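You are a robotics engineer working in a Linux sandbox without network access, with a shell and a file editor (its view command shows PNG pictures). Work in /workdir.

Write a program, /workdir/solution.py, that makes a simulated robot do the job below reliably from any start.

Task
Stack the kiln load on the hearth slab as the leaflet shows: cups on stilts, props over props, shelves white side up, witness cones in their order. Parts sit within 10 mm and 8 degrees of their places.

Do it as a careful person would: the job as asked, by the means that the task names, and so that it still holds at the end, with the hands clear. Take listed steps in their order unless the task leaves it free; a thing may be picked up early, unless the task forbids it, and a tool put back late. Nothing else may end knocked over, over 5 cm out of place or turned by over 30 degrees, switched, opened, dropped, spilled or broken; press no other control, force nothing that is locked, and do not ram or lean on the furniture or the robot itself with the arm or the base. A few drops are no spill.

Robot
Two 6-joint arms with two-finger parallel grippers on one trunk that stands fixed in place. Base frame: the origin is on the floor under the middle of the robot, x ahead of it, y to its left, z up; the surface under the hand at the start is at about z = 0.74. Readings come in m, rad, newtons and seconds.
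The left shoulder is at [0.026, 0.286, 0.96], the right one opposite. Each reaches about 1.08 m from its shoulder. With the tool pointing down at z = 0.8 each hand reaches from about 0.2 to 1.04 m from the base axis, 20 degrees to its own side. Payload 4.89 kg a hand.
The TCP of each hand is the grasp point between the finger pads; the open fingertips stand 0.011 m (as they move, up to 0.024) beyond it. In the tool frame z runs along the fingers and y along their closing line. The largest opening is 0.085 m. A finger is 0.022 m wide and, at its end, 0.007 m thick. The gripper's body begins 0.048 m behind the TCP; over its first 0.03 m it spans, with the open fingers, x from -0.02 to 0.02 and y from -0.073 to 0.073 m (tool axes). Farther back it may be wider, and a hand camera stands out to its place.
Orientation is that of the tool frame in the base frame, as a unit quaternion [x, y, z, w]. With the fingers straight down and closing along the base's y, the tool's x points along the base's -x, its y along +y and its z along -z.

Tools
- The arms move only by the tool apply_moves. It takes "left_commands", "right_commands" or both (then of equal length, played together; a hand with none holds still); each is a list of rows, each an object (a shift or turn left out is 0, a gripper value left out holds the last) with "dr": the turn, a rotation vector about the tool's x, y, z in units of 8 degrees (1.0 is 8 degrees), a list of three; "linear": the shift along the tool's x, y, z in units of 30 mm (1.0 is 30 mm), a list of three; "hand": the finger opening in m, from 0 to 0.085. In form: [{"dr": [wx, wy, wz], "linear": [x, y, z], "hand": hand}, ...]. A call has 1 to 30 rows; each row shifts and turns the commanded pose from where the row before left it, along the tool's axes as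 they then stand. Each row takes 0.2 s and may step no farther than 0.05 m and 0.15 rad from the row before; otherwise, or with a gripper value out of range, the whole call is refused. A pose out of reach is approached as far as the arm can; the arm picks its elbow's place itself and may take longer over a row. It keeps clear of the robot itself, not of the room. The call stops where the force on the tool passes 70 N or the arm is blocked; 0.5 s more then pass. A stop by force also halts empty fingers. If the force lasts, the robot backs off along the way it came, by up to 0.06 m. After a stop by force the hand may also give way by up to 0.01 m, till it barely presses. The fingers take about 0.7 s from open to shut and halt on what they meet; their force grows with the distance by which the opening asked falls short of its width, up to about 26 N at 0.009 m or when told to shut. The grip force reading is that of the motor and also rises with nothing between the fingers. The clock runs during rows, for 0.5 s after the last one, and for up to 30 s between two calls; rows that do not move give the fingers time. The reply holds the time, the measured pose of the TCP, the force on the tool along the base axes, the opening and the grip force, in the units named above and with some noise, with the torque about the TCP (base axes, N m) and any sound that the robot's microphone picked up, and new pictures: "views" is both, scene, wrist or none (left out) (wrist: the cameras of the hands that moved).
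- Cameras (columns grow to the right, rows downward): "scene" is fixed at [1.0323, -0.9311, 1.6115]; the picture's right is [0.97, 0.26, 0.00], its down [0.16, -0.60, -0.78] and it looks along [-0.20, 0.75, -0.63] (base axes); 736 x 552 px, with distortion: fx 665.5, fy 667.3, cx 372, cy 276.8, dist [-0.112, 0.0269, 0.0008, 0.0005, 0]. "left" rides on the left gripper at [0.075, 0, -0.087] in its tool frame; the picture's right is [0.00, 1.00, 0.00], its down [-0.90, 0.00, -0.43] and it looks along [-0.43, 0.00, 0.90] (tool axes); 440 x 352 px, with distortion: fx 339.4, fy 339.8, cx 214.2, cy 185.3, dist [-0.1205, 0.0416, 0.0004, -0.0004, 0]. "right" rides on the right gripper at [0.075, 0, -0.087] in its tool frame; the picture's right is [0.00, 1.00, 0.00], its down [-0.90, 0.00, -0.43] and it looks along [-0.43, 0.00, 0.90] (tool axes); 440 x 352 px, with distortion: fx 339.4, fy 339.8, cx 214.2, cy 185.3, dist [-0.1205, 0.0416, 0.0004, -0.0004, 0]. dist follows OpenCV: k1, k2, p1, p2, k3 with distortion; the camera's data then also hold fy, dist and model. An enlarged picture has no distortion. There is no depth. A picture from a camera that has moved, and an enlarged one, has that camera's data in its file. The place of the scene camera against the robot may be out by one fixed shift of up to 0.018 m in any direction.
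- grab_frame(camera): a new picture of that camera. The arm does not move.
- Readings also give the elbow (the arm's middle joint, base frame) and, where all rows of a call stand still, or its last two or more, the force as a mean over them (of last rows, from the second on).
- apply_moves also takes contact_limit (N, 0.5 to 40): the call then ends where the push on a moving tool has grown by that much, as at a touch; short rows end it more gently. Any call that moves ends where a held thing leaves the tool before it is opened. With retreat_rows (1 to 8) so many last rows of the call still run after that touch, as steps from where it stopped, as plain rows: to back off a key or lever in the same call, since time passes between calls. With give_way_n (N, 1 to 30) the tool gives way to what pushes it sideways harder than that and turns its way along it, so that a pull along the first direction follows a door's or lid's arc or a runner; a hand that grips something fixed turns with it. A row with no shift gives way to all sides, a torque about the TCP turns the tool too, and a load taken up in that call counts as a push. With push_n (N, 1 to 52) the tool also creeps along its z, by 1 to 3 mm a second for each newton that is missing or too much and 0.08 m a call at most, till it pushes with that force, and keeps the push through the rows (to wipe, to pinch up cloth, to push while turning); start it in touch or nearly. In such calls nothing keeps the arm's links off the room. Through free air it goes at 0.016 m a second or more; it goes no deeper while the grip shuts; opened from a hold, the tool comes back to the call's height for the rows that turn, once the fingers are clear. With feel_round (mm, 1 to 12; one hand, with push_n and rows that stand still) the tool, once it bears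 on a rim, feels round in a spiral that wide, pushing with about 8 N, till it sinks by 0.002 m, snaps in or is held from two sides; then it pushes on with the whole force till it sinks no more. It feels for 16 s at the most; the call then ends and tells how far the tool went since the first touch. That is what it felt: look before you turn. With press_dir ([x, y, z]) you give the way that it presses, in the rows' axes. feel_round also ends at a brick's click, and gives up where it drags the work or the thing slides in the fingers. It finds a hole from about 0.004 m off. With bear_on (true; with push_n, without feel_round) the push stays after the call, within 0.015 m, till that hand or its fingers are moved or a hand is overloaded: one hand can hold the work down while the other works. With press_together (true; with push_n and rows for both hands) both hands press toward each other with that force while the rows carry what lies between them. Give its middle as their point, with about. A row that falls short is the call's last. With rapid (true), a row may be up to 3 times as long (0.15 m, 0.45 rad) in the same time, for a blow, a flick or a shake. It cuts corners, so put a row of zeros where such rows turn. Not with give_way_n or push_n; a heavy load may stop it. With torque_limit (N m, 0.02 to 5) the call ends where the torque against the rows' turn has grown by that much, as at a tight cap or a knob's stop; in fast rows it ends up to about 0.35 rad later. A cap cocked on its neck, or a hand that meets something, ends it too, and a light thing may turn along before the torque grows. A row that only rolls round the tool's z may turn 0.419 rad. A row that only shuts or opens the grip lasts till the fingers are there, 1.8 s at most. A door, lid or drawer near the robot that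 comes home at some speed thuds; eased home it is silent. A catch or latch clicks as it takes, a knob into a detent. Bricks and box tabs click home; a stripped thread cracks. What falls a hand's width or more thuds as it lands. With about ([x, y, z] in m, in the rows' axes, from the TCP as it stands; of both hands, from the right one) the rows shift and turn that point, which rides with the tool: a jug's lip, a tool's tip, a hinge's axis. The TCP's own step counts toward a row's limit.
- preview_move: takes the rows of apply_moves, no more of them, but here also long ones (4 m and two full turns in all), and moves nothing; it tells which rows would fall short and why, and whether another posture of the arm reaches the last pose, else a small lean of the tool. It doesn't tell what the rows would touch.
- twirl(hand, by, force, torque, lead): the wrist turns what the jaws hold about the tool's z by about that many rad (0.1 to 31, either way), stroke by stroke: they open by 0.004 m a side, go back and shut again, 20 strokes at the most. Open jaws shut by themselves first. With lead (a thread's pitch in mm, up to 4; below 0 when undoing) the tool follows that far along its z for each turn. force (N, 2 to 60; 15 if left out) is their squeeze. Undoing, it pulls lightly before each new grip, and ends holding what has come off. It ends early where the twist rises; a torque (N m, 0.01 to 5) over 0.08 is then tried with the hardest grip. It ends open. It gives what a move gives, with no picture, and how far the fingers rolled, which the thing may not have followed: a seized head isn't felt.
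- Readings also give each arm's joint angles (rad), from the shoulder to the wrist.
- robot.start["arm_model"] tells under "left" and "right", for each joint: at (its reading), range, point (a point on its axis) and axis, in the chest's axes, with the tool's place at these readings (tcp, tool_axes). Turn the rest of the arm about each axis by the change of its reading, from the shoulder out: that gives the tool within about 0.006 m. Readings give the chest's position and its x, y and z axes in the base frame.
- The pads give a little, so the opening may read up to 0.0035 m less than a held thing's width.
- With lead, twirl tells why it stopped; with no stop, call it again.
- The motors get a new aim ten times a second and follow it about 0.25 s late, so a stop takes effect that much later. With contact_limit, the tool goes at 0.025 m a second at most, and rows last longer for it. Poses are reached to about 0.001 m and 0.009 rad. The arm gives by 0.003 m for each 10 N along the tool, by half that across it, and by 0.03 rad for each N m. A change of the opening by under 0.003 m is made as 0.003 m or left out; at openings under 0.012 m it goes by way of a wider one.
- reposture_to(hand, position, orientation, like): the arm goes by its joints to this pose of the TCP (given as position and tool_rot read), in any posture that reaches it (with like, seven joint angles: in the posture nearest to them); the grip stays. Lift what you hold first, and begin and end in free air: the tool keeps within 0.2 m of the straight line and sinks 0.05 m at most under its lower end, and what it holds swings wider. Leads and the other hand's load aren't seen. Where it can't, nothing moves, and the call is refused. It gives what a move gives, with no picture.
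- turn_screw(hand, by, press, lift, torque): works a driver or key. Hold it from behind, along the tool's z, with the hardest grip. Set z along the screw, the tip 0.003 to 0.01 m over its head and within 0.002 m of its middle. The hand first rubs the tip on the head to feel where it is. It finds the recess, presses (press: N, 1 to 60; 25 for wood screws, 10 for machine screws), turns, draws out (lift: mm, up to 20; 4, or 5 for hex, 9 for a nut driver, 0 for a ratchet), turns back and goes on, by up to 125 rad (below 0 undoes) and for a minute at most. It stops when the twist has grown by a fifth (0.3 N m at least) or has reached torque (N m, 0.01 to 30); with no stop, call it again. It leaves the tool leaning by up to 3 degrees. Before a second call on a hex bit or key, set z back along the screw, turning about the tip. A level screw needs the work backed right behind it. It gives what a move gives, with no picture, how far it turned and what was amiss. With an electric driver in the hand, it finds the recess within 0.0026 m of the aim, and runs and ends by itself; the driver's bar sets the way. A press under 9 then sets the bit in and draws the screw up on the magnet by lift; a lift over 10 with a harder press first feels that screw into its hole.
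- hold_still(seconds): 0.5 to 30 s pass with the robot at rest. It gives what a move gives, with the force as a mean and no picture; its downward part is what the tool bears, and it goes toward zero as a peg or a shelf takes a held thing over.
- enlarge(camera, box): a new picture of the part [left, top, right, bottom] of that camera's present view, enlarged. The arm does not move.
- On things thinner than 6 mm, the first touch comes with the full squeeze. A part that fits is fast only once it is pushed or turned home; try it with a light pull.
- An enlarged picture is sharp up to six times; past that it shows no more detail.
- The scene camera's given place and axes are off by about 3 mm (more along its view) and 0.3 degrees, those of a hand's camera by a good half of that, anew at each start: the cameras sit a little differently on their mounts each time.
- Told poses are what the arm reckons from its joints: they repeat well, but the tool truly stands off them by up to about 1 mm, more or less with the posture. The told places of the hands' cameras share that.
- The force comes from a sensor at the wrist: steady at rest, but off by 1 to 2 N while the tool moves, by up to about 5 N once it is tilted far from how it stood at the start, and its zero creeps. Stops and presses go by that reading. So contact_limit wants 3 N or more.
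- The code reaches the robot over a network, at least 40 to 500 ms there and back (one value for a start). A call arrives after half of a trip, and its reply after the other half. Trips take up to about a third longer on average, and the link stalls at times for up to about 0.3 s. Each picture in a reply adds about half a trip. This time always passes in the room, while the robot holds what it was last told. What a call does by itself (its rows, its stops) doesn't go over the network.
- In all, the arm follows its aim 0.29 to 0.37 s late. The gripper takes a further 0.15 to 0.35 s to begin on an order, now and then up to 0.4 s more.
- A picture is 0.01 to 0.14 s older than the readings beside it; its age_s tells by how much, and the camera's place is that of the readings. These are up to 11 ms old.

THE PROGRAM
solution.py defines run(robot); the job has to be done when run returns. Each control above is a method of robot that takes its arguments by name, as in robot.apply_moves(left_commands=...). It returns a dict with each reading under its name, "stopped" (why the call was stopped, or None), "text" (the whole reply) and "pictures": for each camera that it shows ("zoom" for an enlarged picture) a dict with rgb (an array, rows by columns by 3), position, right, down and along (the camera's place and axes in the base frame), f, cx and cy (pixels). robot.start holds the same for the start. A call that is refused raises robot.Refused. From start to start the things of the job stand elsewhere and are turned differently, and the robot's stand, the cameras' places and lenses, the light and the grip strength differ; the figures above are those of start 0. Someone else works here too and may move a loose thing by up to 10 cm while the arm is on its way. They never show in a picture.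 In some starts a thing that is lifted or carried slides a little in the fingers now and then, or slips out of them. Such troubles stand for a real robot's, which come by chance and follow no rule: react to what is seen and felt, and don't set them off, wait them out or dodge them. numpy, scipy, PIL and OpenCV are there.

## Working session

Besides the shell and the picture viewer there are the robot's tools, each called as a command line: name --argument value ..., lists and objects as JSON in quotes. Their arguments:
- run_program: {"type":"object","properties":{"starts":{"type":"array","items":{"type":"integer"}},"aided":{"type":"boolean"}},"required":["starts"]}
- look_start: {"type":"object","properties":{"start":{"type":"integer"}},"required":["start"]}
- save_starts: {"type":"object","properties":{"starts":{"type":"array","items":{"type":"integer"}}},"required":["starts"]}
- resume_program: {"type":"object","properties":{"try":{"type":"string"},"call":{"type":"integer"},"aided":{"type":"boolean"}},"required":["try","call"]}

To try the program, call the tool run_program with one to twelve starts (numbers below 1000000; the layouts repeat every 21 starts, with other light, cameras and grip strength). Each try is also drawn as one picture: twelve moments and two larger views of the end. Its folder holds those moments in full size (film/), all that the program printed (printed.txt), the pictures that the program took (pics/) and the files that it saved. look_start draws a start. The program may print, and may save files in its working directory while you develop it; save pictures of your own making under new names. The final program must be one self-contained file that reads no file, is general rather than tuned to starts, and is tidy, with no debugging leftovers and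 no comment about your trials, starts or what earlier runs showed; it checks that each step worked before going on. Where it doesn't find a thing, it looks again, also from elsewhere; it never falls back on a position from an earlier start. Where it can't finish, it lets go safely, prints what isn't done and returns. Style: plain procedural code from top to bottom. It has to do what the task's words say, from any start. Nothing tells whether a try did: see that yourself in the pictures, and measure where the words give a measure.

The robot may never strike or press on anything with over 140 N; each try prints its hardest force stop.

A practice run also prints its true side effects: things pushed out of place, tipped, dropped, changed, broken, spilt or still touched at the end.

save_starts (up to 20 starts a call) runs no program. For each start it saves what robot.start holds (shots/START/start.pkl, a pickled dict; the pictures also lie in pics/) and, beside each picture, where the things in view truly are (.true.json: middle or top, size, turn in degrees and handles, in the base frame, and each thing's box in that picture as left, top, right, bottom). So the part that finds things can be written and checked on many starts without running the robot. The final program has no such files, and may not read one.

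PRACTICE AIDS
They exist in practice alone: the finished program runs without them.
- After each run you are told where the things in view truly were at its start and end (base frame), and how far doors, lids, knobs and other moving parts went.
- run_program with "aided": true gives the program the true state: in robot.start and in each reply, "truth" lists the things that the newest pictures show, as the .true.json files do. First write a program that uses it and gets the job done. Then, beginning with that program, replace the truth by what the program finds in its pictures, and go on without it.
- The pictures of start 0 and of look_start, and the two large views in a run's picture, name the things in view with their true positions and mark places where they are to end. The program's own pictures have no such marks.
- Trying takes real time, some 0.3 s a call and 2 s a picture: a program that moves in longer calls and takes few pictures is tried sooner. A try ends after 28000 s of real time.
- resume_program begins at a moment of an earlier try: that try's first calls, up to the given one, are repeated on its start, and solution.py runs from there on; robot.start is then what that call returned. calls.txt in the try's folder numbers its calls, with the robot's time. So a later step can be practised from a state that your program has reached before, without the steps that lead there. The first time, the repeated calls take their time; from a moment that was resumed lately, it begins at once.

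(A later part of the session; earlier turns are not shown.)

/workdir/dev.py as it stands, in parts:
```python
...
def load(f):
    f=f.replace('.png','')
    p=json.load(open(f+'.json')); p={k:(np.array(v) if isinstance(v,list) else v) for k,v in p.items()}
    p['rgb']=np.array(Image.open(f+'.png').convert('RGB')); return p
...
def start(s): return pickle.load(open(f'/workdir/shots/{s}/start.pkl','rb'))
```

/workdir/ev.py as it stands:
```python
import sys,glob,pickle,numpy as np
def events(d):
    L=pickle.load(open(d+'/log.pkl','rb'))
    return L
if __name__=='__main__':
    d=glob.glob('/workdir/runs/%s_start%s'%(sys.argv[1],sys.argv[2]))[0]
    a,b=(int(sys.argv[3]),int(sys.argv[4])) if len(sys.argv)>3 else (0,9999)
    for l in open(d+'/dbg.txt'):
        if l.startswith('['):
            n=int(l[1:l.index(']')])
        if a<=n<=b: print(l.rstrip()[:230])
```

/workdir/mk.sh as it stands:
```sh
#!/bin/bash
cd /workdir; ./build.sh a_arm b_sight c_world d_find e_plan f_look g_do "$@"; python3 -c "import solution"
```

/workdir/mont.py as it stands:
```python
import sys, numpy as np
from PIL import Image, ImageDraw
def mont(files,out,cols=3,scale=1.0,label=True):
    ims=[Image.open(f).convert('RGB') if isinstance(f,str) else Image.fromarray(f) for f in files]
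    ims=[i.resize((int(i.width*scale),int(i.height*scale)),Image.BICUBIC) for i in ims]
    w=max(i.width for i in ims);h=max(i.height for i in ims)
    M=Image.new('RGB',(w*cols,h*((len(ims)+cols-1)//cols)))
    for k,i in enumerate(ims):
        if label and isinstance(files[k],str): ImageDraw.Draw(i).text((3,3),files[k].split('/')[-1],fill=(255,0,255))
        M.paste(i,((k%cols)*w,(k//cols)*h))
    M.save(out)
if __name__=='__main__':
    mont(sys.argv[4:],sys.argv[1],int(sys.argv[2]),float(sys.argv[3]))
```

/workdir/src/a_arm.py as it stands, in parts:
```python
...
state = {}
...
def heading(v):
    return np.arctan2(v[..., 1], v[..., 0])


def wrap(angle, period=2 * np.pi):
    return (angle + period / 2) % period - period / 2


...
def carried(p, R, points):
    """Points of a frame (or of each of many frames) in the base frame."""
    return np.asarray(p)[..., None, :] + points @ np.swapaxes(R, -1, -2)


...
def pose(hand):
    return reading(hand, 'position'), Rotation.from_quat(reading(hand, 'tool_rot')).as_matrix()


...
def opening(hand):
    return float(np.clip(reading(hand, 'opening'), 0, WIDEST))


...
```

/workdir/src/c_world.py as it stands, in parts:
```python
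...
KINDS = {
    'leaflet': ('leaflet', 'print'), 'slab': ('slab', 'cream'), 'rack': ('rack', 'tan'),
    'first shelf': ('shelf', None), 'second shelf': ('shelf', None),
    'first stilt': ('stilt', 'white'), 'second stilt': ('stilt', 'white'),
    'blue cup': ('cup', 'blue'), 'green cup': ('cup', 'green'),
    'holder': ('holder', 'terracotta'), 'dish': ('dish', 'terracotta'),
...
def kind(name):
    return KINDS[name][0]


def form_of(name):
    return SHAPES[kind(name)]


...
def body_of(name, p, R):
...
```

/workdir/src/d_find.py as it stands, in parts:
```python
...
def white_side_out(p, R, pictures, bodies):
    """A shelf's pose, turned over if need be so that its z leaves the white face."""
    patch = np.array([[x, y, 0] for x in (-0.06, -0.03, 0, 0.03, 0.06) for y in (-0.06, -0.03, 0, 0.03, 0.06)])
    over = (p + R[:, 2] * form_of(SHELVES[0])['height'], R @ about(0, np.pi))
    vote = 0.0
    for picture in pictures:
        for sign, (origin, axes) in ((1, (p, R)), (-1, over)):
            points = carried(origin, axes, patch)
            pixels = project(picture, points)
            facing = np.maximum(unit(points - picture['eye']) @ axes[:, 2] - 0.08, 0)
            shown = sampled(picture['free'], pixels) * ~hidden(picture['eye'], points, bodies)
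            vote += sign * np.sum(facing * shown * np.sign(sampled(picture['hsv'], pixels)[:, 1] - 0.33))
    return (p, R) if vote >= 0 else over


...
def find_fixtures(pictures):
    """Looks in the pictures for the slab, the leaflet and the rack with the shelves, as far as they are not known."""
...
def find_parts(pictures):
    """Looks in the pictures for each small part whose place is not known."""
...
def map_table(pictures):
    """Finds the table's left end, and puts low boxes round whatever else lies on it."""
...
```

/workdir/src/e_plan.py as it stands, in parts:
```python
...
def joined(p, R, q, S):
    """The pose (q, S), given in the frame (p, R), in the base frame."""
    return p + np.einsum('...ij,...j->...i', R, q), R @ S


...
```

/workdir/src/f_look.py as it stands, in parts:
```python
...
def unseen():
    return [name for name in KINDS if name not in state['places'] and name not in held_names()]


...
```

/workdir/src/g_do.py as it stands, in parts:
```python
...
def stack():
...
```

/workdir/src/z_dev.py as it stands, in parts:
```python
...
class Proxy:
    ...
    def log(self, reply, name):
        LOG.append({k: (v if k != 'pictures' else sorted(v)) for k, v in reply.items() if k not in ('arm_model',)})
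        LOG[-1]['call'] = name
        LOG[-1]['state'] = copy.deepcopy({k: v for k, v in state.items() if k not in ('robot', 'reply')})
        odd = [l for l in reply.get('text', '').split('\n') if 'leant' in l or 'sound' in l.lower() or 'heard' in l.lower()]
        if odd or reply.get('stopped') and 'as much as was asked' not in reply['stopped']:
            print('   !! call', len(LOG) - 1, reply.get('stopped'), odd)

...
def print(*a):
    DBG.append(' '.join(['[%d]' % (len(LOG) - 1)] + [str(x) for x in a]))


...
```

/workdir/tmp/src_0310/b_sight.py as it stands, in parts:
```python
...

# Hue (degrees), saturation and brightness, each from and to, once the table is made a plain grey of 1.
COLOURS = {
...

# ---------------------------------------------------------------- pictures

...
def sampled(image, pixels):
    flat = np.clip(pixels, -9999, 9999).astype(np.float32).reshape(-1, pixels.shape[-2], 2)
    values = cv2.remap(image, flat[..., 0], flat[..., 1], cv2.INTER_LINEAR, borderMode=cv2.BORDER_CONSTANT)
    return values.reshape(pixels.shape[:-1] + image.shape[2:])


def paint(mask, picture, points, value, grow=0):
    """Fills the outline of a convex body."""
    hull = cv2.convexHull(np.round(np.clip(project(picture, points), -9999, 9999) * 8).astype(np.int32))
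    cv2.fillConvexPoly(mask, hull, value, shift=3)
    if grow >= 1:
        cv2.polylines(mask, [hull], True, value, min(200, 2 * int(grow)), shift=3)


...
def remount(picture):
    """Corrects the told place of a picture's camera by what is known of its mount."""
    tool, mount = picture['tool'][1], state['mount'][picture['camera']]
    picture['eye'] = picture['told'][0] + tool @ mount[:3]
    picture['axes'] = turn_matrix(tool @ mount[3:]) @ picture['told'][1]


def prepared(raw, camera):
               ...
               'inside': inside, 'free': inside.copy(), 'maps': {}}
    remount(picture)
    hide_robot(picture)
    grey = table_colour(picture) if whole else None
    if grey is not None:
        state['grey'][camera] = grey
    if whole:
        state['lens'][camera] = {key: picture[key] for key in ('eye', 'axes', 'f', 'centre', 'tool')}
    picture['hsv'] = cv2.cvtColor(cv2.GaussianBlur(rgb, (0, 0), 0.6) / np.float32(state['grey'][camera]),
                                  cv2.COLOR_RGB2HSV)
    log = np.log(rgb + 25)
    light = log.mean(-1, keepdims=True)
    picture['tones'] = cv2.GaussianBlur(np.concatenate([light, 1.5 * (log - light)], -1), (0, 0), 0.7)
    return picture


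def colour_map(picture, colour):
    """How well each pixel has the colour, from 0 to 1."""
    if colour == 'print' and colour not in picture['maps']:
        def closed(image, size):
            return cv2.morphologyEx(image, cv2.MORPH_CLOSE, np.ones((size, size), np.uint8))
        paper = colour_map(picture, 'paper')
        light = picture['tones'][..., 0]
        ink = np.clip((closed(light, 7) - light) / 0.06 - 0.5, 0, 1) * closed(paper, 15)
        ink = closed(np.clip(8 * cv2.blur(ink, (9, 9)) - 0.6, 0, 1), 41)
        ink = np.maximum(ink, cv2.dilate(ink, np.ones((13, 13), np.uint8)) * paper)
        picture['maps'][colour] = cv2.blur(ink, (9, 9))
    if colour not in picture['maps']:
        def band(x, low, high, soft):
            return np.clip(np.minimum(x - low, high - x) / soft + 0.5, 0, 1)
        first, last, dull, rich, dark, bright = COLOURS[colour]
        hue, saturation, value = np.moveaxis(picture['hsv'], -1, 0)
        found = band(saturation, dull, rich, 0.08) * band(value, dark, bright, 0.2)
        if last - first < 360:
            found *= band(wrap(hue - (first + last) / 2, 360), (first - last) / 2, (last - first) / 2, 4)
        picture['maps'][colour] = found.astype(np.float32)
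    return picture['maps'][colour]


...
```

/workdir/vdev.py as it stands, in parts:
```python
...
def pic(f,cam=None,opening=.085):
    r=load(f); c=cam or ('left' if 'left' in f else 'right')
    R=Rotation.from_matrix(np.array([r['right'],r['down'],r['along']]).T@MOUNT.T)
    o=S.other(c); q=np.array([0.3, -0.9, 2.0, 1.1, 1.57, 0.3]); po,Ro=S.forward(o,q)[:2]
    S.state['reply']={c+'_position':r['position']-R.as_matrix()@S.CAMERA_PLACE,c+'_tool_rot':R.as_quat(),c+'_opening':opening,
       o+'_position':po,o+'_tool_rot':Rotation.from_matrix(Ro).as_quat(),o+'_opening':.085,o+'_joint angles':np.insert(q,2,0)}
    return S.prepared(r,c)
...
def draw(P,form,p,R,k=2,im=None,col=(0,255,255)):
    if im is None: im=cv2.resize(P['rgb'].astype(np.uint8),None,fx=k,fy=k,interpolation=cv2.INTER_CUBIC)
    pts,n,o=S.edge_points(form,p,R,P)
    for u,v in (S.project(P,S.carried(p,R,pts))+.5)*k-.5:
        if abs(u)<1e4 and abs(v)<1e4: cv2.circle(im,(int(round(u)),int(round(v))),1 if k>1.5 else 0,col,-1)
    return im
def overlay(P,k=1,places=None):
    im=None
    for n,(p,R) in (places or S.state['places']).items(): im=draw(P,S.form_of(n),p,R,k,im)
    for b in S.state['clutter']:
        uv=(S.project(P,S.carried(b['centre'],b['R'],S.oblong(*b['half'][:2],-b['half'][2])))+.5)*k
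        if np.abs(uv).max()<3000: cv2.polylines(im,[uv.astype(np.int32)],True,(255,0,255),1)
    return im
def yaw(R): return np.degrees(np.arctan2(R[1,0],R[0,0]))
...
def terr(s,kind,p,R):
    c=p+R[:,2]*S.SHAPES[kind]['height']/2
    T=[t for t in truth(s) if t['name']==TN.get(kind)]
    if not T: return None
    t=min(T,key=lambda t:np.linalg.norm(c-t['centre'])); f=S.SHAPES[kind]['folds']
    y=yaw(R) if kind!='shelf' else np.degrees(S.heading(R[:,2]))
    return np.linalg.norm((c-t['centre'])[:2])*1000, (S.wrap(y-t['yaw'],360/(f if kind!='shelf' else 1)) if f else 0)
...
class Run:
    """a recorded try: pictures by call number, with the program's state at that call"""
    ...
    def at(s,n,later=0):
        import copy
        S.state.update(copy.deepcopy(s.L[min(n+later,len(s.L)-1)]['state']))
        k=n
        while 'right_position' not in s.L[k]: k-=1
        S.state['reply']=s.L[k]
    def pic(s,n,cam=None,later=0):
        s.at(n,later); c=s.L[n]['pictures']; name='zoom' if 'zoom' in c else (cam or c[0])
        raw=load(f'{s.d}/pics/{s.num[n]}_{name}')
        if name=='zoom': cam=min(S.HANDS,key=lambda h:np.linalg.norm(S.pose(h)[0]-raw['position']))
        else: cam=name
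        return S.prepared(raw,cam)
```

```bash
cd /workdir && cat > tmp/v1.py <<'E'
from vdev import *
from mont import mont
ims=[]
for run,calls in (('033_start68',(220,237,244)),('033_start70',(176,183,216))):
    r=Run(run)
    for n in calls:
        P=r.pic(n); r.at(n,1); S.state['reply']=r.L[n-1]
        h='right'; name,*g=S.state['held'][h]
        im=draw(P,S.form_of(name),*S.joined(*S.pose(h),*g),k=1)
        im=draw(P,S.form_of('holder'),*S.state['places']['holder'],k=1,im=im,col=(0,255,0))
        ims.append(im)
        T=[t for t in r.L[n].get('truth',[]) if t['name'] in('witness cone','cone holder')]
        p,R=S.joined(*S.pose(h),*g); c=p+R[:,2]*.0199
        t=min(T,key=lambda t:np.linalg.norm(t['centre']-c)); print(run,n,'cone err',((c-t['centre'])*1000).round(1),'yaw',round(S.wrap(yaw(R)-t['yaw'],120),1),'tilt',t['tilt'],np.degrees(np.arccos(R[2,2])).round(1), 'grip yaw',np.degrees(S.wrap(S.heading(g[1].T[:,1]),np.pi/3)).round(1), 'open',S.opening(h))
mont(ims,'tmp/a.png',3,0.75)
E
python3 - < tmp/v1.py
```

```text
033_start68 220 cone err [ 2.1  0.9 -0.6] yaw 0.3 tilt 1 0.8 grip yaw -29.7 open 0.0139
033_start68 237 cone err [ 18.7 -16.7   8.6] yaw 2.4 tilt 0 1.0 grip yaw -22.7 open 0.0139
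033_start68 244 cone err [ 19.1 -15.3   8.6] yaw 0.6 tilt 0 0.7 grip yaw -23.9 open 0.0139
033_start70 176 cone err [ 1.4  0.8 -0.4] yaw 15.6 tilt 1 1.4 grip yaw 12.7 open 0.0136
033_start70 183 cone err [ 1.4  0.3 -0.3] yaw 10.9 tilt 2 1.1 grip yaw 16.9 open 0.0132
033_start70 216 cone err [ 0.7 -0.6 -0.6] yaw -0.4 tilt 0 0.4 grip yaw -29.4 open 0.014
```

View /workdir/tmp/a.png

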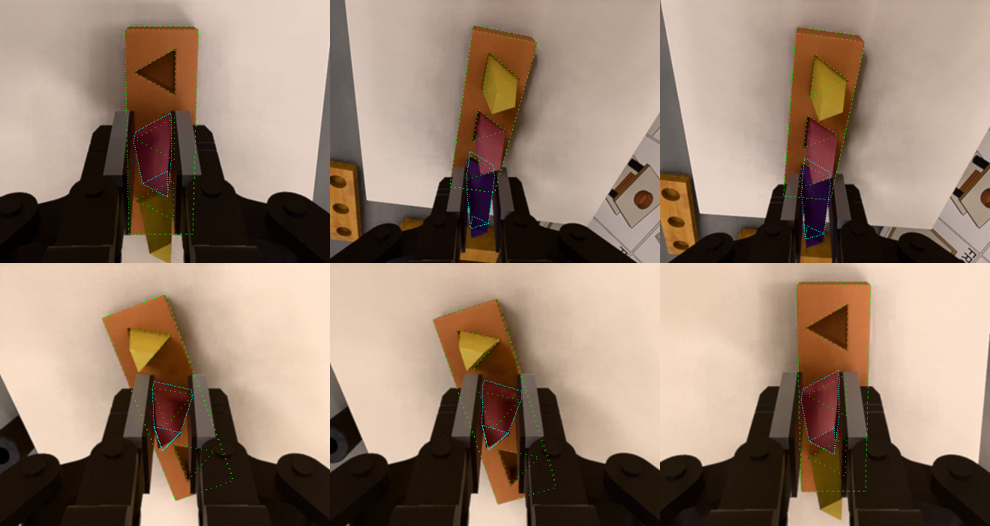

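```bash
cd /workdir && python3 ev.py 033 73 133 145 | cut -c1-170 | head -12; python3 ev.py 033 75 133 145 | cut -c1-170 | head -12; python3 ev.py 033 74 208 235 | cut -c1-170;  python3 ev.py 033 65 100 125 | cut -c1-190; python3 ev.py 033 69 | cut -c1-170; python3 - <<'E'
import pickle
for d,ns in (('65',(103,104)),('68',(79,80))):
    L=pickle.load(open(f'runs/033_start{d}/log.pkl','rb'))
    for n in ns:
        print([l for l in L[n]['text'].split('\n') if 'reach' in l], L[n]['left_joint angles'])
E
```

```text
[135]   look 0.87 [ 0.8 -1.8  0. ] [-0.  -0.   0.2]
[135]   off [ 2.2 -0.4  0. ] -0.3
[135] yellow cone right 2.0 tilt 12
[138]   look 0.96 [-0.6  0.6 -0. ] [-0.   0.   0.5]
[141]   grip 14.0 20.5 [-0.5 -1.2  0.7]
[143]   held 0.62 True [ 4.7  0.5 -7.3] [ 0.1 -4.6  0. ] open 14.0
[143] Trouble: the hand has no room to set the yellow cone down
[143] Trouble: there is no room to put the yellow cone down
[143] Trouble: there is no room to put the yellow cone down
[143] Trouble: there is no room to put the yellow cone down
[143] Trouble: there is no room to put the yellow cone down
[143] Trouble: there is no room to put the yellow cone down
[133]   down 1.2 [ 0.1 -0.9] [-1.   0.6  0. ]
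[136]   look 0.85 [ 0.2 -0.3  0. ] [-0. -0.  0.]
[136]   off [ 0.9 -1.   0. ] 0.1
[136] yellow cone right 1.5 tilt 12
[138]   look 0.95 [-0.2 -0.4  0. ] [ 0.  -0.   0.3]
[141]   grip 14.0 31.4 [-0.5 -0.2 -0.1]
[143]   held 0.63 True [ 4.6  0.5 -7.3] [ 0. -4. -0.] open 14.0
[143] Trouble: the hand has no room to set the yellow cone down
[143] Trouble: there is no room to put the yellow cone down
[143] Trouble: there is no room to put the yellow cone down
[143] Trouble: there is no room to put the yellow cone down
[143] Trouble: there is no room to put the yellow cone down
[208]   look 0.90 [-1.4 -0.2 -0. ] [ 0. -0. -0.]
[208]   off [ 0.2 -0.9 -0. ] 99.9
[208] third short prop right 0.0 tilt 0
[209]   look 0.94 [ 0.7  0.  -0. ] [0. 0. 0.]
[212]   grip 25.9 40.0 [ 0.1  0.1 -0.3]
[214]   held 0.32 True [ 4.7 -0.  -1.5] [-0.   4.8  0. ] open 25.9
[216]   down 17.7 [ 0.4 -0.2] [0.3 0.7 1.6]
[216] Trouble: the third short prop did not come to rest where it should
[217]   held 0.34 True [ 5.  -0.1 -0.6] [ 0.   6.4 -0. ] open 25.9
[219]   down 17.8 [ 0.6 -0.3] [-0.5  0.2  2.1]
[219] Trouble: the third short prop did not come to rest where it should
[221]   held 0.29 True [ 5.7 -0.1 -2.9] [ 0.   4.5 -0. ] open 25.9
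[223]   down 17.6 [-0.1 -0.5] [ 0.2 -0.4  1.4]
[223] Trouble: the third short prop did not come to rest where it should
[224]   held 0.30 True [ 5.1 -0.1 -1. ] [-0.   5.7 -0. ] open 25.9
[226]   down 17.8 [ 0.2 -0.3] [-0.3  0.3  1.3]
[226] Trouble: the third short prop did not come to rest where it should
[227]   held 0.30 True [ 5.4 -0.1 -0.8] [ 0.   6.6 -0. ] open 25.9
[229]   down 17.8 [-0.5 -0.3] [0.4 0.6 1.3]
[229] Trouble: the third short prop did not come to rest where it should
[230]   held 0.27 True [ 5.9 -0.1 -2.8] [ 0.   4.7 -0. ] open 25.9
[232]   down 17.7 [0.  0.3] [-0.6  0.2  2.3]
[232] Trouble: the third short prop did not come to rest where it should
[234] Not done: third short prop, second shelf, dish
[235] cpu 70.2
[100]   down 0.2 [-0.  -0.5] [ 0.4 -0.8  0.7]
[102]   look 0.74 [0.1 0.4 0. ] [-0.  0.  0.]
[102]   off [ 0.  -0.1  0. ] 79.8
[102] third short prop left 10.0 tilt 66 aside {'0': 7.4, '2': 8.3, 'leaflet': 1.4, 'self': 0.2}
[104] Trouble: the left arm fell short
[104] third short prop left 10.1 tilt 67 aside {'0': 3.8, '2': 5.1, 'leaflet': 2.6, 'self': 1.2}
[105]   look 0.91 [ 0.4 -1.9 -0. ] [ 0. -0. -0.]
[105] Trouble: the way to the third short prop is not free
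[105] third short prop left 10.1 tilt 65 aside {'0': 7.4, '2': 8.0, 'leaflet': 1.4, 'self': 0.0}
[106]   look 0.89 [ 0.1 -0.2 -0. ] [ 0. -0. -0.]
[109]   grip 24.0 26.0 [-0.4  1.  -0.3]
[114]   held 0.80 False [ 1.3 -0.6  0. ] [-0.1  1.6 -0.1] open 24.0
[117]   down -0.0 [-0.1  0.2] [-6.  -2.3  1.1]
[119]   look 0.90 [-0.2  0.9 -0. ] [0. 0. 0.]
[119]   off [-0.1  1.1 -0. ] -150.2
[119] first shelf right 2.4 tilt 40
[121]   look 0.86 [-0.2 -1.6  0.6] [-0.1 -0.  -0.3]
[124]   grip 8.8 26.7 [-0.1  0.2 -0.1]
[25] Trouble: the slab, the leaflet or the rack was not found
[26] cpu 39.9
[] [0.281, -0.906, 0.0, 1.998, 1.094, 1.567, 0.276]
["left hand out of reach, approached as far as the arm can: row 23 (row 23: the arm would meet the robot's body; short by 0.009 m and 0.035 rad)"] [0.192, 0.838, 0.0, 1.857, 3.264, 2.594, -2.15]
[] [0.278, -0.911, 0.0, 2.004, 1.098, 1.567, 0.274]
["left hand out of reach, approached as far as the arm can: row 19 (row 19: the arm would meet the robot's body; short by 0.027 m and 0.07 rad)"] [0.218, 0.648, 0.0, 1.724, 2.532, 2.546, 1.265]
```

```bash
cd /workdir && cat > tmp/v2.py <<'E'
from vdev import *
from mont import mont
r=Run('033_start69'); print(list(r.L[-1]['state']['places']), r.L[-1]['state']['grey'])
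ims=[]
for n in (2,3,4,5,6,8):
    if not r.L[n].get('pictures'): continue
    P=r.pic(n); ims.append(P['rgb'].astype(np.uint8))
    ims.append((np.stack([S.colour_map(P,c) for c in ('cream','print','tan')],-1)*255).astype(np.uint8))
mont(ims,'tmp/a.png',4,0.62)
E
python3 - < tmp/v2.py
```

```text
['leaflet'] {'right': array([198.6, 188.9, 178. ], dtype=float32)}
```

View /workdir/tmp/a.png

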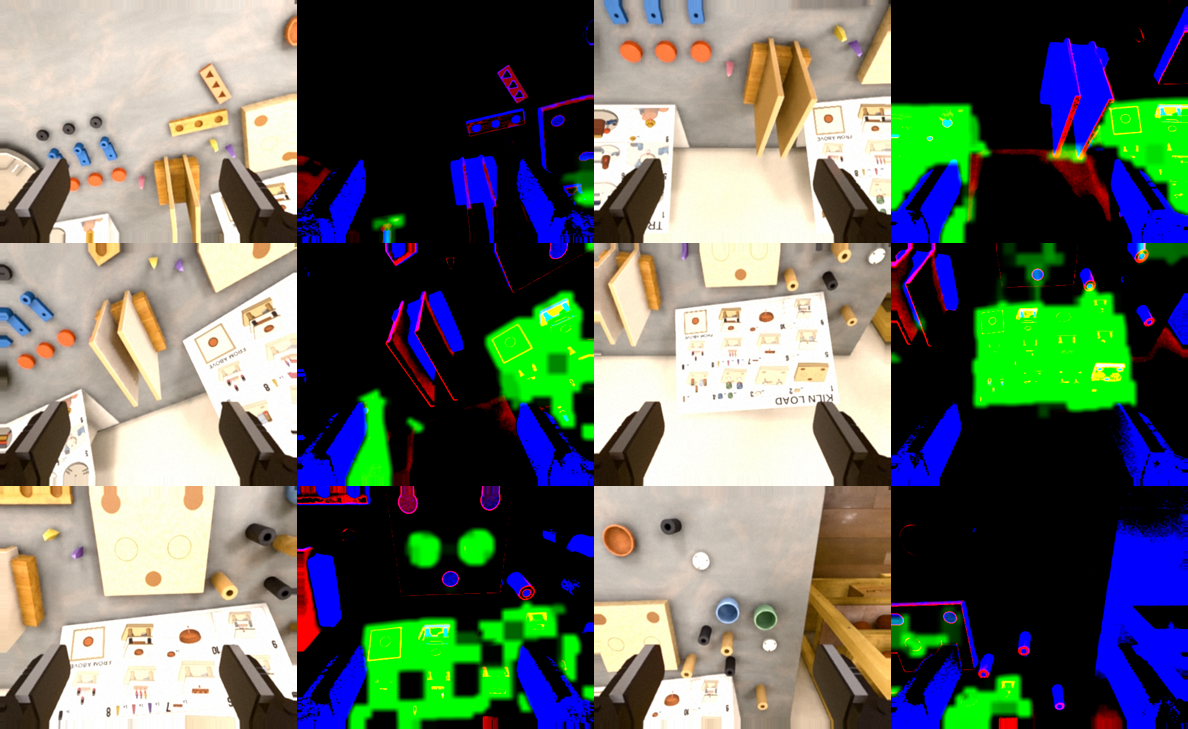

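save_starts --starts '[1000,1001,1002,1003,1004,1005,1006,1007,1008,1009,1010,1011,1012,1013,1014,1015,1016,1017,1018,1019]'

```text
shots/1000: start.pkl, pics/000_scene.true.json, pics/000_right.true.json, pics/000_left.true.json
shots/1001: start.pkl, pics/000_scene.true.json, pics/000_right.true.json, pics/000_left.true.json
shots/1002: start.pkl, pics/000_scene.true.json, pics/000_right.true.json, pics/000_left.true.json
shots/1003: start.pkl, pics/000_scene.true.json, pics/000_right.true.json, pics/000_left.true.json
shots/1004: start.pkl, pics/000_scene.true.json, pics/000_right.true.json, pics/000_left.true.json
shots/1005: start.pkl, pics/000_scene.true.json, pics/000_right.true.json, pics/000_left.true.json
shots/1006: start.pkl, pics/000_scene.true.json, pics/000_right.true.json, pics/000_left.true.json
shots/1007: start.pkl, pics/000_scene.true.json, pics/000_right.true.json, pics/000_left.true.json
shots/1008: start.pkl, pics/000_scene.true.json, pics/000_right.true.json, pics/000_left.true.json
shots/1009: start.pkl, pics/000_scene.true.json, pics/000_right.true.json, pics/000_left.true.json
shots/1010: start.pkl, pics/000_scene.true.json, pics/000_right.true.json, pics/000_left.true.json
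shots/1011: start.pkl, pics/000_scene.true.json, pics/000_right.true.json, pics/000_left.true.json
shots/1012: start.pkl, pics/000_scene.true.json, pics/000_right.true.json, pics/000_left.true.json
shots/1013: start.pkl, pics/000_scene.true.json, pics/000_right.true.json, pics/000_left.true.json
shots/1014: start.pkl, pics/000_scene.true.json, pics/000_right.true.json, pics/000_left.true.json
shots/1015: start.pkl, pics/000_scene.true.json, pics/000_right.true.json, pics/000_left.true.json
shots/1016: start.pkl, pics/000_scene.true.json, pics/000_right.true.json, pics/000_left.true.json
shots/1017: start.pkl, pics/000_scene.true.json, pics/000_right.true.json, pics/000_left.true.json
shots/1018: start.pkl, pics/000_scene.true.json, pics/000_right.true.json, pics/000_left.true.json
shots/1019: start.pkl, pics/000_scene.true.json, pics/000_right.true.json, pics/000_left.true.json
```

```bash
cd /workdir && python3 - <<'E'
import pickle,glob,numpy as np
np.set_printoptions(precision=0,suppress=True,linewidth=200)
for d in sorted(glob.glob('runs/03[13]*')):
    L=pickle.load(open(d+'/log.pkl','rb'))
    G=np.array([r['state']['grey']['right'] for r in L[3:11] if 'right' in r['state'].get('grey',{})])
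    Gl=np.array([r['state']['grey']['left'] for r in L if 'left' in r['state'].get('grey',{})])
    print(d[-11:],np.median(G,0),G[:,1], np.median(Gl,0) if len(Gl) else '')
E
```

```text
031_start42 [144. 138. 128.] [150. 130. 145. 127. 121. 122. 159. 159.] [124. 124. 120.]
031_start44 [109.  99.  92.] [130.  94. 103.  90.  87.  94. 108. 109.] [112. 103.  95.]
031_start46 [138. 131. 126.] [146. 121. 135. 127. 126. 108. 142. 138.] [125. 118. 112.]
031_start47 [139. 129. 121.] [144. 125. 129. 122. 128. 118. 139. 142.] [119. 109. 103.]
031_start48 [142. 130. 122.] [151. 125. 129. 112. 131. 107. 145. 142.] [127. 126. 122.]
031_start58 [133. 125. 114.] [141. 144. 123. 122. 120. 110. 126. 131.] [125. 118. 110.]
031_start60 [136. 131. 120.] [151. 128. 142. 120. 125. 109. 134. 141.] [125. 125. 119.]
031_start61 [161. 154. 145.] [163. 151. 157. 130. 137. 121. 165. 162.] [112. 103.  91.]
033_start65 [126. 129. 124.] [144. 130. 135. 120. 119. 105. 127. 153.] [122. 116. 105.]
033_start66 [126. 119. 108.] [146. 115. 124. 104. 113. 103. 135. 132.] [96. 86. 75.]
033_start67 [149. 141. 130.] [152. 135. 148. 127. 122. 128. 161. 158.] [128. 118. 106.]
033_start68 [133. 123. 117.] [153. 119. 125. 112. 122. 108. 140. 133.] [94. 87. 83.]
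033_start69 [194. 182. 168.] [217. 167. 181. 161. 182. 150. 192. 195.] 
033_start70 [162. 147. 134.] [168. 143. 162. 134. 133. 132. 152. 151.] [117. 107.  99.]
033_start71 [144. 139. 131.] [143. 133. 143. 132. 140. 113. 138. 146.] [107. 104.  96.]
033_start72 [142. 128. 116.] [144. 116. 137. 117. 120. 113. 140. 151.] [113. 100.  85.]
033_start73 [130. 121. 110.] [153. 110. 134. 121. 119. 103. 122. 129.] [117. 112. 103.]
033_start74 [121. 118. 116.] [132. 107. 118.  98. 118. 104. 121. 141.] [99. 96. 95.]
033_start75 [134. 125. 120.] [141. 108. 128. 110. 122. 101. 136. 141.] [109. 103.  99.]
033_start76 [117. 110. 104.] [123. 100. 115. 111. 101. 101. 109. 126.] [100.  90.  81.]
```

save_starts --starts '[1020,1021,1022,1023,1024,1025,1026,1027,1028,1029,1030,1031,1032,1033,1034,1035,1036,1037,1038,1039]'

```text
shots/1020: start.pkl, pics/000_scene.true.json, pics/000_right.true.json, pics/000_left.true.json
shots/1021: start.pkl, pics/000_scene.true.json, pics/000_right.true.json, pics/000_left.true.json
shots/1022: start.pkl, pics/000_scene.true.json, pics/000_right.true.json, pics/000_left.true.json
shots/1023: start.pkl, pics/000_scene.true.json, pics/000_right.true.json, pics/000_left.true.json
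shots/1024: start.pkl, pics/000_scene.true.json, pics/000_right.true.json, pics/000_left.true.json
shots/1025: start.pkl, pics/000_scene.true.json, pics/000_right.true.json, pics/000_left.true.json
shots/1026: start.pkl, pics/000_scene.true.json, pics/000_right.true.json, pics/000_left.true.json
shots/1027: start.pkl, pics/000_scene.true.json, pics/000_right.true.json, pics/000_left.true.json
shots/1028: start.pkl, pics/000_scene.true.json, pics/000_right.true.json, pics/000_left.true.json
shots/1029: start.pkl, pics/000_scene.true.json, pics/000_right.true.json, pics/000_left.true.json
shots/1030: start.pkl, pics/000_scene.true.json, pics/000_right.true.json, pics/000_left.true.json
shots/1031: start.pkl, pics/000_scene.true.json, pics/000_right.true.json, pics/000_left.true.json
shots/1032: start.pkl, pics/000_scene.true.json, pics/000_right.true.json, pics/000_left.true.json
shots/1033: start.pkl, pics/000_scene.true.json, pics/000_right.true.json, pics/000_left.true.json
shots/1034: start.pkl, pics/000_scene.true.json, pics/000_right.true.json, pics/000_left.true.json
shots/1035: start.pkl, pics/000_scene.true.json, pics/000_right.true.json, pics/000_left.true.json
shots/1036: start.pkl, pics/000_scene.true.json, pics/000_right.true.json, pics/000_left.true.json
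shots/1037: start.pkl, pics/000_scene.true.json, pics/000_right.true.json, pics/000_left.true.json
shots/1038: start.pkl, pics/000_scene.true.json, pics/000_right.true.json, pics/000_left.true.json
shots/1039: start.pkl, pics/000_scene.true.json, pics/000_right.true.json, pics/000_left.true.json
```

save_starts --starts '[1040,1041,1042,1043,1044,1045,1046,1047,1048,1049,1050,1051,1052,1053,1054,1055,1056,1057,1058,1059]'

```text
shots/1040: start.pkl, pics/000_scene.true.json, pics/000_right.true.json, pics/000_left.true.json
shots/1041: start.pkl, pics/000_scene.true.json, pics/000_right.true.json, pics/000_left.true.json
shots/1042: start.pkl, pics/000_scene.true.json, pics/000_right.true.json, pics/000_left.true.json
shots/1043: start.pkl, pics/000_scene.true.json, pics/000_right.true.json, pics/000_left.true.json
shots/1044: start.pkl, pics/000_scene.true.json, pics/000_right.true.json, pics/000_left.true.json
shots/1045: start.pkl, pics/000_scene.true.json, pics/000_right.true.json, pics/000_left.true.json
shots/1046: start.pkl, pics/000_scene.true.json, pics/000_right.true.json, pics/000_left.true.json
shots/1047: start.pkl, pics/000_scene.true.json, pics/000_right.true.json, pics/000_left.true.json
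shots/1048: start.pkl, pics/000_scene.true.json, pics/000_right.true.json, pics/000_left.true.json
shots/1049: start.pkl, pics/000_scene.true.json, pics/000_right.true.json, pics/000_left.true.json
shots/1050: start.pkl, pics/000_scene.true.json, pics/000_right.true.json, pics/000_left.true.json
shots/1051: start.pkl, pics/000_scene.true.json, pics/000_right.true.json, pics/000_left.true.json
shots/1052: start.pkl, pics/000_scene.true.json, pics/000_right.true.json, pics/000_left.true.json
shots/1053: start.pkl, pics/000_scene.true.json, pics/000_right.true.json, pics/000_left.true.json
shots/1054: start.pkl, pics/000_scene.true.json, pics/000_right.true.json, pics/000_left.true.json
shots/1055: start.pkl, pics/000_scene.true.json, pics/000_right.true.json, pics/000_left.true.json
shots/1056: start.pkl, pics/000_scene.true.json, pics/000_right.true.json, pics/000_left.true.json
shots/1057: start.pkl, pics/000_scene.true.json, pics/000_right.true.json, pics/000_left.true.json
shots/1058: start.pkl, pics/000_scene.true.json, pics/000_right.true.json, pics/000_left.true.json
shots/1059: start.pkl, pics/000_scene.true.json, pics/000_right.true.json, pics/000_left.true.json
```

save_starts --starts '[1060,1061,1062,1063,1064,1065,1066,1067,1068,1069,1070,1071,1072,1073,1074,1075,1076,1077,1078,1079]'

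```text
shots/1060: start.pkl, pics/000_scene.true.json, pics/000_right.true.json, pics/000_left.true.json
shots/1061: start.pkl, pics/000_scene.true.json, pics/000_right.true.json, pics/000_left.true.json
shots/1062: start.pkl, pics/000_scene.true.json, pics/000_right.true.json, pics/000_left.true.json
shots/1063: start.pkl, pics/000_scene.true.json, pics/000_right.true.json, pics/000_left.true.json
shots/1064: start.pkl, pics/000_scene.true.json, pics/000_right.true.json, pics/000_left.true.json
shots/1065: start.pkl, pics/000_scene.true.json, pics/000_right.true.json, pics/000_left.true.json
shots/1066: start.pkl, pics/000_scene.true.json, pics/000_right.true.json, pics/000_left.true.json
shots/1067: start.pkl, pics/000_scene.true.json, pics/000_right.true.json, pics/000_left.true.json
shots/1068: start.pkl, pics/000_scene.true.json, pics/000_right.true.json, pics/000_left.true.json
shots/1069: start.pkl, pics/000_scene.true.json, pics/000_right.true.json, pics/000_left.true.json
shots/1070: start.pkl, pics/000_scene.true.json, pics/000_right.true.json, pics/000_left.true.json
shots/1071: start.pkl, pics/000_scene.true.json, pics/000_right.true.json, pics/000_left.true.json
shots/1072: start.pkl, pics/000_scene.true.json, pics/000_right.true.json, pics/000_left.true.json
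shots/1073: start.pkl, pics/000_scene.true.json, pics/000_right.true.json, pics/000_left.true.json
shots/1074: start.pkl, pics/000_scene.true.json, pics/000_right.true.json, pics/000_left.true.json
shots/1075: start.pkl, pics/000_scene.true.json, pics/000_right.true.json, pics/000_left.true.json
shots/1076: start.pkl, pics/000_scene.true.json, pics/000_right.true.json, pics/000_left.true.json
shots/1077: start.pkl, pics/000_scene.true.json, pics/000_right.true.json, pics/000_left.true.json
shots/1078: start.pkl, pics/000_scene.true.json, pics/000_right.true.json, pics/000_left.true.json
shots/1079: start.pkl, pics/000_scene.true.json, pics/000_right.true.json, pics/000_left.true.json
```

```bash
cd /workdir && cat > tmp/v3.py <<'E'
import pickle,numpy as np,glob
from mont import mont
np.set_printoptions(precision=0,suppress=True,linewidth=200)
rows=[]
for s in range(1000,1080):
    d=pickle.load(open(f'shots/{s}/start.pkl','rb')); o=[s]
    for c in ('right','left'):
        im=d['pictures'][c]['rgb'][:200].reshape(-1,3).astype(float); k=im.min(1)>.6*im.max(1); g=np.median(im[k],0) if k.sum()>500 else np.zeros(3)
        o+=[g[1],100*g[0]/g[1],100*g[2]/g[1]]
    rows.append(o)
A=np.array(rows)
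for c,n in ((1,'right'),(4,'left')):
    print(n,np.percentile(A[:,c],[0,5,25,50,75,90,95,100]),'r/g',np.percentile(A[:,c+1],[0,50,100]),'b/g',np.percentile(A[:,c+2],[0,50,100]))
o=np.argsort(A[:,1]); print(A[o[:5]]); print(A[o[-8:]]); print(A[np.argsort(A[:,4])[-4:]])
print(A[np.argsort(A[:,3]-A[:,2])[[0,1,-2,-1]]])
ims=[pickle.load(open(f'shots/{int(A[k,0])}/start.pkl','rb'))['pictures']['right']['rgb'] for k in list(o[:3])+list(o[-5:])]
mont(ims,'tmp/a.png',4,.6)
E
python3 - < tmp/v3.py
```

```text
right [109. 115. 125. 137. 147. 156. 160. 180.] r/g [ 81. 104. 117.] b/g [ 85.  94. 106.]
left [ 74.  85. 113. 139. 151. 166. 173. 195.] r/g [ 99. 107. 120.] b/g [ 84.  93. 105.]
[[1027.  109.  112.   87.  101.  117.   86.]
 [1054.  109.  103.  100.  130.  103.  101.]
 [1006.  112.  110.   88.  128.  112.   85.]
 [1000.  114.  103.   96.  147.  101.   98.]
 [1015.  115.  110.   85.  113.  111.   84.]]
[[1026.  157.  107.   94.  171.  103.   94.]
 [1061.  157.  104.   94.  130.  108.   92.]
 [1031.  158.  101.   96.  109.  110.   94.]
 [1059.  160.  102.   97.  143.  108.   91.]
 [1053.  161.  100.   98.  139.  102.   94.]
 [1073.  163.  110.   88.  195.  102.   93.]
 [1056.  170.  102.   96.  128.  107.   92.]
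 [1074.  180.   99.   96.  127.  102.   94.]]
[[1013.  156.  104.   91.  175.  101.   93.]
 [1071.  126.  104.   94.  178.  106.   94.]
 [1050.  148.  109.   89.  181.  106.   92.]
 [1073.  163.  110.   88.  195.  102.   93.]]
[[1008.  135.  117.   87.  148.  109.   91.]
 [1015.  115.  110.   85.  113.  111.   84.]
 [1072.  116.   94.  100.  127.  106.   94.]
 [1058.  129.   81.  106.  108.  111.   88.]]
```

View /workdir/tmp/a.png

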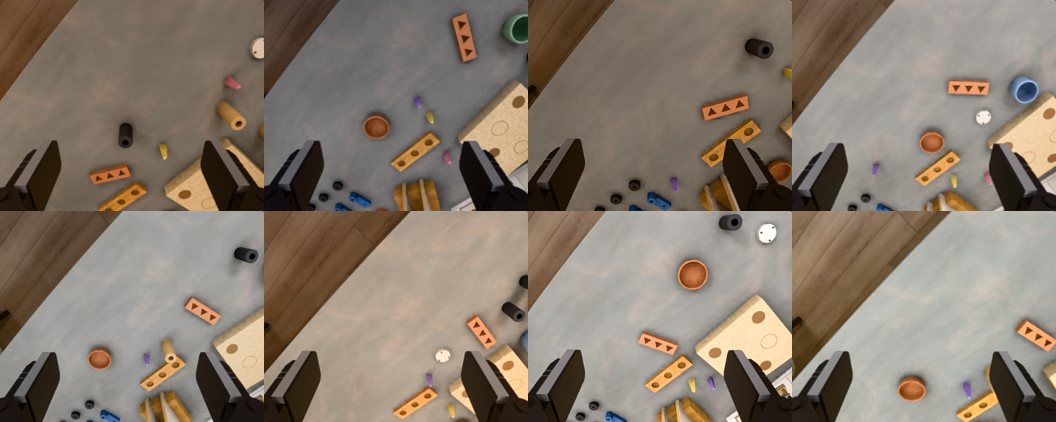

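```bash
cd /workdir && cat > tmp/v4.py <<'E'
from vdev import *
import collections
np.set_printoptions(precision=2,suppress=True,linewidth=200)
D=collections.defaultdict(list)
for d in sorted(glob.glob('runs/03[13]_*')):
    if d.endswith('69'): continue
    r=Run(d[5:]); N=next(n for n,l in enumerate(r.L) if l['state'].get('clutter'))
    places=r.L[N]['state']['places']; mount=r.L[N]['state']['mount']
    for n in range(2,N):
        if 'right' not in r.L[n].get('pictures',[]): continue
        P=r.pic(n,'right'); S.state['mount']=mount; S.remount(P); S.state['places']=places
        order=sorted(places,key=lambda k:-np.linalg.norm(S.body_of(k,*places[k])['centre']-P['eye']))
        lab=np.zeros(P['free'].shape,np.uint8)
        for i,k in enumerate(order):
            S.paint(lab,P,S.carried(*places[k],S.form_of(k)['corners']),i+1)
        for i,k in enumerate(order):
            c=S.KINDS[k][1]
            if c in (None,'print') or k=='rack': continue
            m=cv2.erode(((lab==i+1)&(P['free']>0)).astype(np.uint8),np.ones((5,5),np.uint8))>0
            m&=(P['rgb'].max(-1)<245)
            if m.sum()>5:
                x=P['hsv'][m]; D[S.KINDS[k]].append(x[np.random.permutation(len(x))[:60]])
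for k,v in D.items():
    x=np.concatenate(v); x[:,0]=np.where(x[:,0]>300,x[:,0]-360,x[:,0]); b=x[x[:,2]>np.percentile(x[:,2],80)]
    print(k,len(x),'V',np.percentile(x[:,2],[5,50,90,99]),'bright: H',np.percentile(b[:,0],[5,50,95]),'S',np.percentile(b[:,1],[5,50,95]))
r=Run('033_start69'); P=r.pic(6); 
for u,v in ((230,60),(230,20),(380,170),(100,20),(250,250),(80,100)): print(P['rgb'][v,u],P['hsv'][v,u])
print(np.median(pickle.load(open('runs/033_start69/log.pkl','rb'))[2]['state']['grey'].get('right',0)))
im=cv2.imread('runs/033_start69/pics/000_right.png')[:200].reshape(-1,3); print(np.median(im,0))
E
python3 - < tmp/v4.py
```

```text
('slab', 'cream') 14160 V [0.92 1.67 2.02 2.2 ] bright: H [34.17 36.86 39.51] S [0.22 0.26 0.3 ]
('dish', 'terracotta') 6887 V [0.71 1.06 1.35 1.61] bright: H [22.44 23.7  26.18] S [0.56 0.64 0.73]
('cone', 'purple') 5113 V [0.63 0.97 1.33 1.76] bright: H [258.23 261.13 264.84] S [0.37 0.44 0.48]
('cup', 'green') 4955 V [0.33 0.58 1.09 1.53] bright: H [108.65 131.14 141.37] S [0.19 0.22 0.28]
('cone', 'yellow') 6239 V [0.93 1.25 1.58 1.89] bright: H [47.81 49.36 51.64] S [0.47 0.59 0.66]
('cone', 'pink') 4857 V [0.85 1.18 1.42 1.69] bright: H [-18.91 -14.19 -10.99] S [0.32 0.38 0.42]
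('tall prop', 'tan') 18619 V [0.63 1.11 1.62 1.92] bright: H [33.61 34.94 36.7 ] S [0.38 0.42 0.49]
('cup', 'blue') 5458 V [0.44 0.73 1.3  1.8 ] bright: H [214.1  216.   217.85] S [0.34 0.38 0.48]
('short prop', 'black') 15848 V [0.04 0.19 0.44 0.61] bright: H [-32.86 234.36 279.77] S [0.04 0.08 0.15]
('stilt', 'white') 10219 V [0.92 1.64 2.01 2.24] bright: H [-35.61  25.36 278.34] S [0.01 0.02 0.04]
('holder', 'terracotta') 5614 V [0.63 1.42 1.8  1.99] bright: H [21.95 22.97 24.5 ] S [0.49 0.53 0.57]
[255.  255.  229.5] [157.44   0.06   1.4 ]
[254.11 253.99 221.07] [131.14   0.06   1.39]
[255.   239.76 155.01] [60.44  0.3   1.31]
[254.99 236.06 138.29] [57.87  0.37  1.31]
[255. 255. 255.] [214.42   0.14   1.52]
[186.07 177.21 165.77] [212.71   0.03   0.99]
0.0
[194. 205. 215.]
```

```bash
cd /workdir && python3 - <<'E'
s=open('src/b_sight.py').read()
a=s.index('# Hue (degrees), saturation'); b=s.index('# ---------------------------------------------------------------- pictures')
s=s[:a]+'''# Hue (degrees), saturation and brightness, each from and to, once the table is made a plain grey of 1,
# and the usual hue and saturation.
COLOURS = {
    'terracotta': (8, 29, 0.25, 9, 0, 9, 23, 0.53), 'tan': (29, 44, 0.3, 9, 0, 9, 35, 0.42),
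    'yellow': (42, 68, 0.3, 9, 0, 9, 49, 0.58), 'green': (80, 170, 0.14, 9, 0, 9, 130, 0.22),
    'blue': (195, 232, 0.25, 9, 0, 9, 216, 0.38), 'purple': (240, 295, 0.17, 9, 0, 9, 261, 0.44),
    'pink': (315, 367, 0.17, 9, 0, 9, 346, 0.38), 'cream': (22, 58, 0.11, 0.44, 1.1, 9, 37, 0.26),
    'sand': (22, 58, 0.2, 0.6, 1.15, 9, 37, 0.35), 'white': (0, 360, -9, 0.16, 1.2, 9, 0, 0),
    'paper': (0, 360, -9, 0.25, 1.2, 9, 0, 0), 'black': (0, 360, -9, 9, -9, 0.5, 0, 0),
    'grey': (0, 360, -9, 0.22, 0.45, 1.45, 0, 0),
}


'''+s[b:]
s=s.replace('''    picture['hsv'] = cv2.cvtColor(cv2.GaussianBlur(rgb, (0, 0), 0.6) / np.float32(state['grey'][camera]),
                                  cv2.COLOR_RGB2HSV)
''','''    smooth = cv2.GaussianBlur(rgb, (0, 0), 0.6)
    picture['plain'], picture['burnt'] = smooth / np.float32(state['grey'][camera]), smooth > 247
''')
s=s.replace('''def colour_map(picture, colour):''','''def shades(picture, colour):
    """Each pixel's hue, saturation and brightness. Burnt-out channels are guessed as if it had that colour."""
    plain = picture['plain'].copy()
    some = picture['burnt'].any(-1)
    seen, burnt = plain[some], picture['burnt'][some]
    usual = cv2.cvtColor(np.float32([[[*COLOURS[colour][6:], 1]]]), cv2.COLOR_HSV2RGB)[0]
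    count = burnt.sum(1, keepdims=True)
    light = (seen * ~burnt).sum(1, keepdims=True) / ((usual * ~burnt).sum(1, keepdims=True) + 1e-9)
    guess = np.maximum(seen * (0.85 + 0.15 * count), np.where(light < 2.2, light * usual, 0))
    plain[some] = np.where(count == 3, 2.0, np.where(burnt, guess, seen))
    return np.moveaxis(cv2.cvtColor(plain, cv2.COLOR_RGB2HSV), -1, 0)


def colour_map(picture, colour):''')
s=s.replace('''        first, last, dull, rich, dark, bright = COLOURS[colour]
        hue, saturation, value = np.moveaxis(picture['hsv'], -1, 0)
''','''        first, last, dull, rich, dark, bright = COLOURS[colour][:6]
        hue, saturation, value = shades(picture, colour)
''')
open('src/b_sight.py','w').write(s)
s=open('src/d_find.py').read()
s=s.replace("np.sign(sampled(picture['hsv'], pixels)[:, 1] - 0.33))","np.sign(sampled(shades(picture, 'white')[1], pixels) - 0.33))")
open('src/d_find.py','w').write(s)
E
./mk.sh z_dev; cat > tmp/v5.py <<'E'
from vdev import *
from mont import mont
import time
r=Run('033_start69'); t=time.time()
P=[r.pic(n) for n in range(2,10) if r.L[n].get('pictures')]
S.state['places']={}; S.find_fixtures(P); print(list(S.state['places']))
S.find_parts(P); print(S.unseen(),time.time()-t)
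for n,(p,R) in S.state['places'].items():
    e=terr(6,S.kind(n),p,R); print(n,None if e is None else np.round(e,1),end='; ')
S.map_table(P); print(S.state['table end'],len(S.state['clutter']))
ims=[]
for p in (P[0],P[2],P[4],P[6]):
    ims.append(overlay(p)); ims.append((np.stack([S.colour_map(p,c) for c in ('cream','terracotta','white')],-1)*255).astype(np.uint8))
mont(ims,'tmp/a.png',4,0.62)
E
python3 - < tmp/v5.py
```

```text
['slab', 'leaflet', 'rack', 'first shelf', 'second shelf']
[] 23.642500400543213
slab [ 3.5 -0.1]; leaflet None; rack None; first shelf [ 4.2 -6.9]; second shelf [ 3.7 -7.2]; first short prop [3.3 0. ]; first tall prop [3.7 0. ]; blue cup [2.8 0. ]; second short prop [3.4 0. ]; green cup [4. 0.]; pink cone [1.8 1.6]; first stilt [3.6 1. ]; second stilt [3.6 0.2]; second tall prop [3.8 0. ]; yellow cone [5.7 0.1]; purple cone [47.4 38.8]; third tall prop [3.2 0. ]; dish None; holder [1.7 0.2]; third short prop [3.8 0. ]; 0.1387135537494231 5
```

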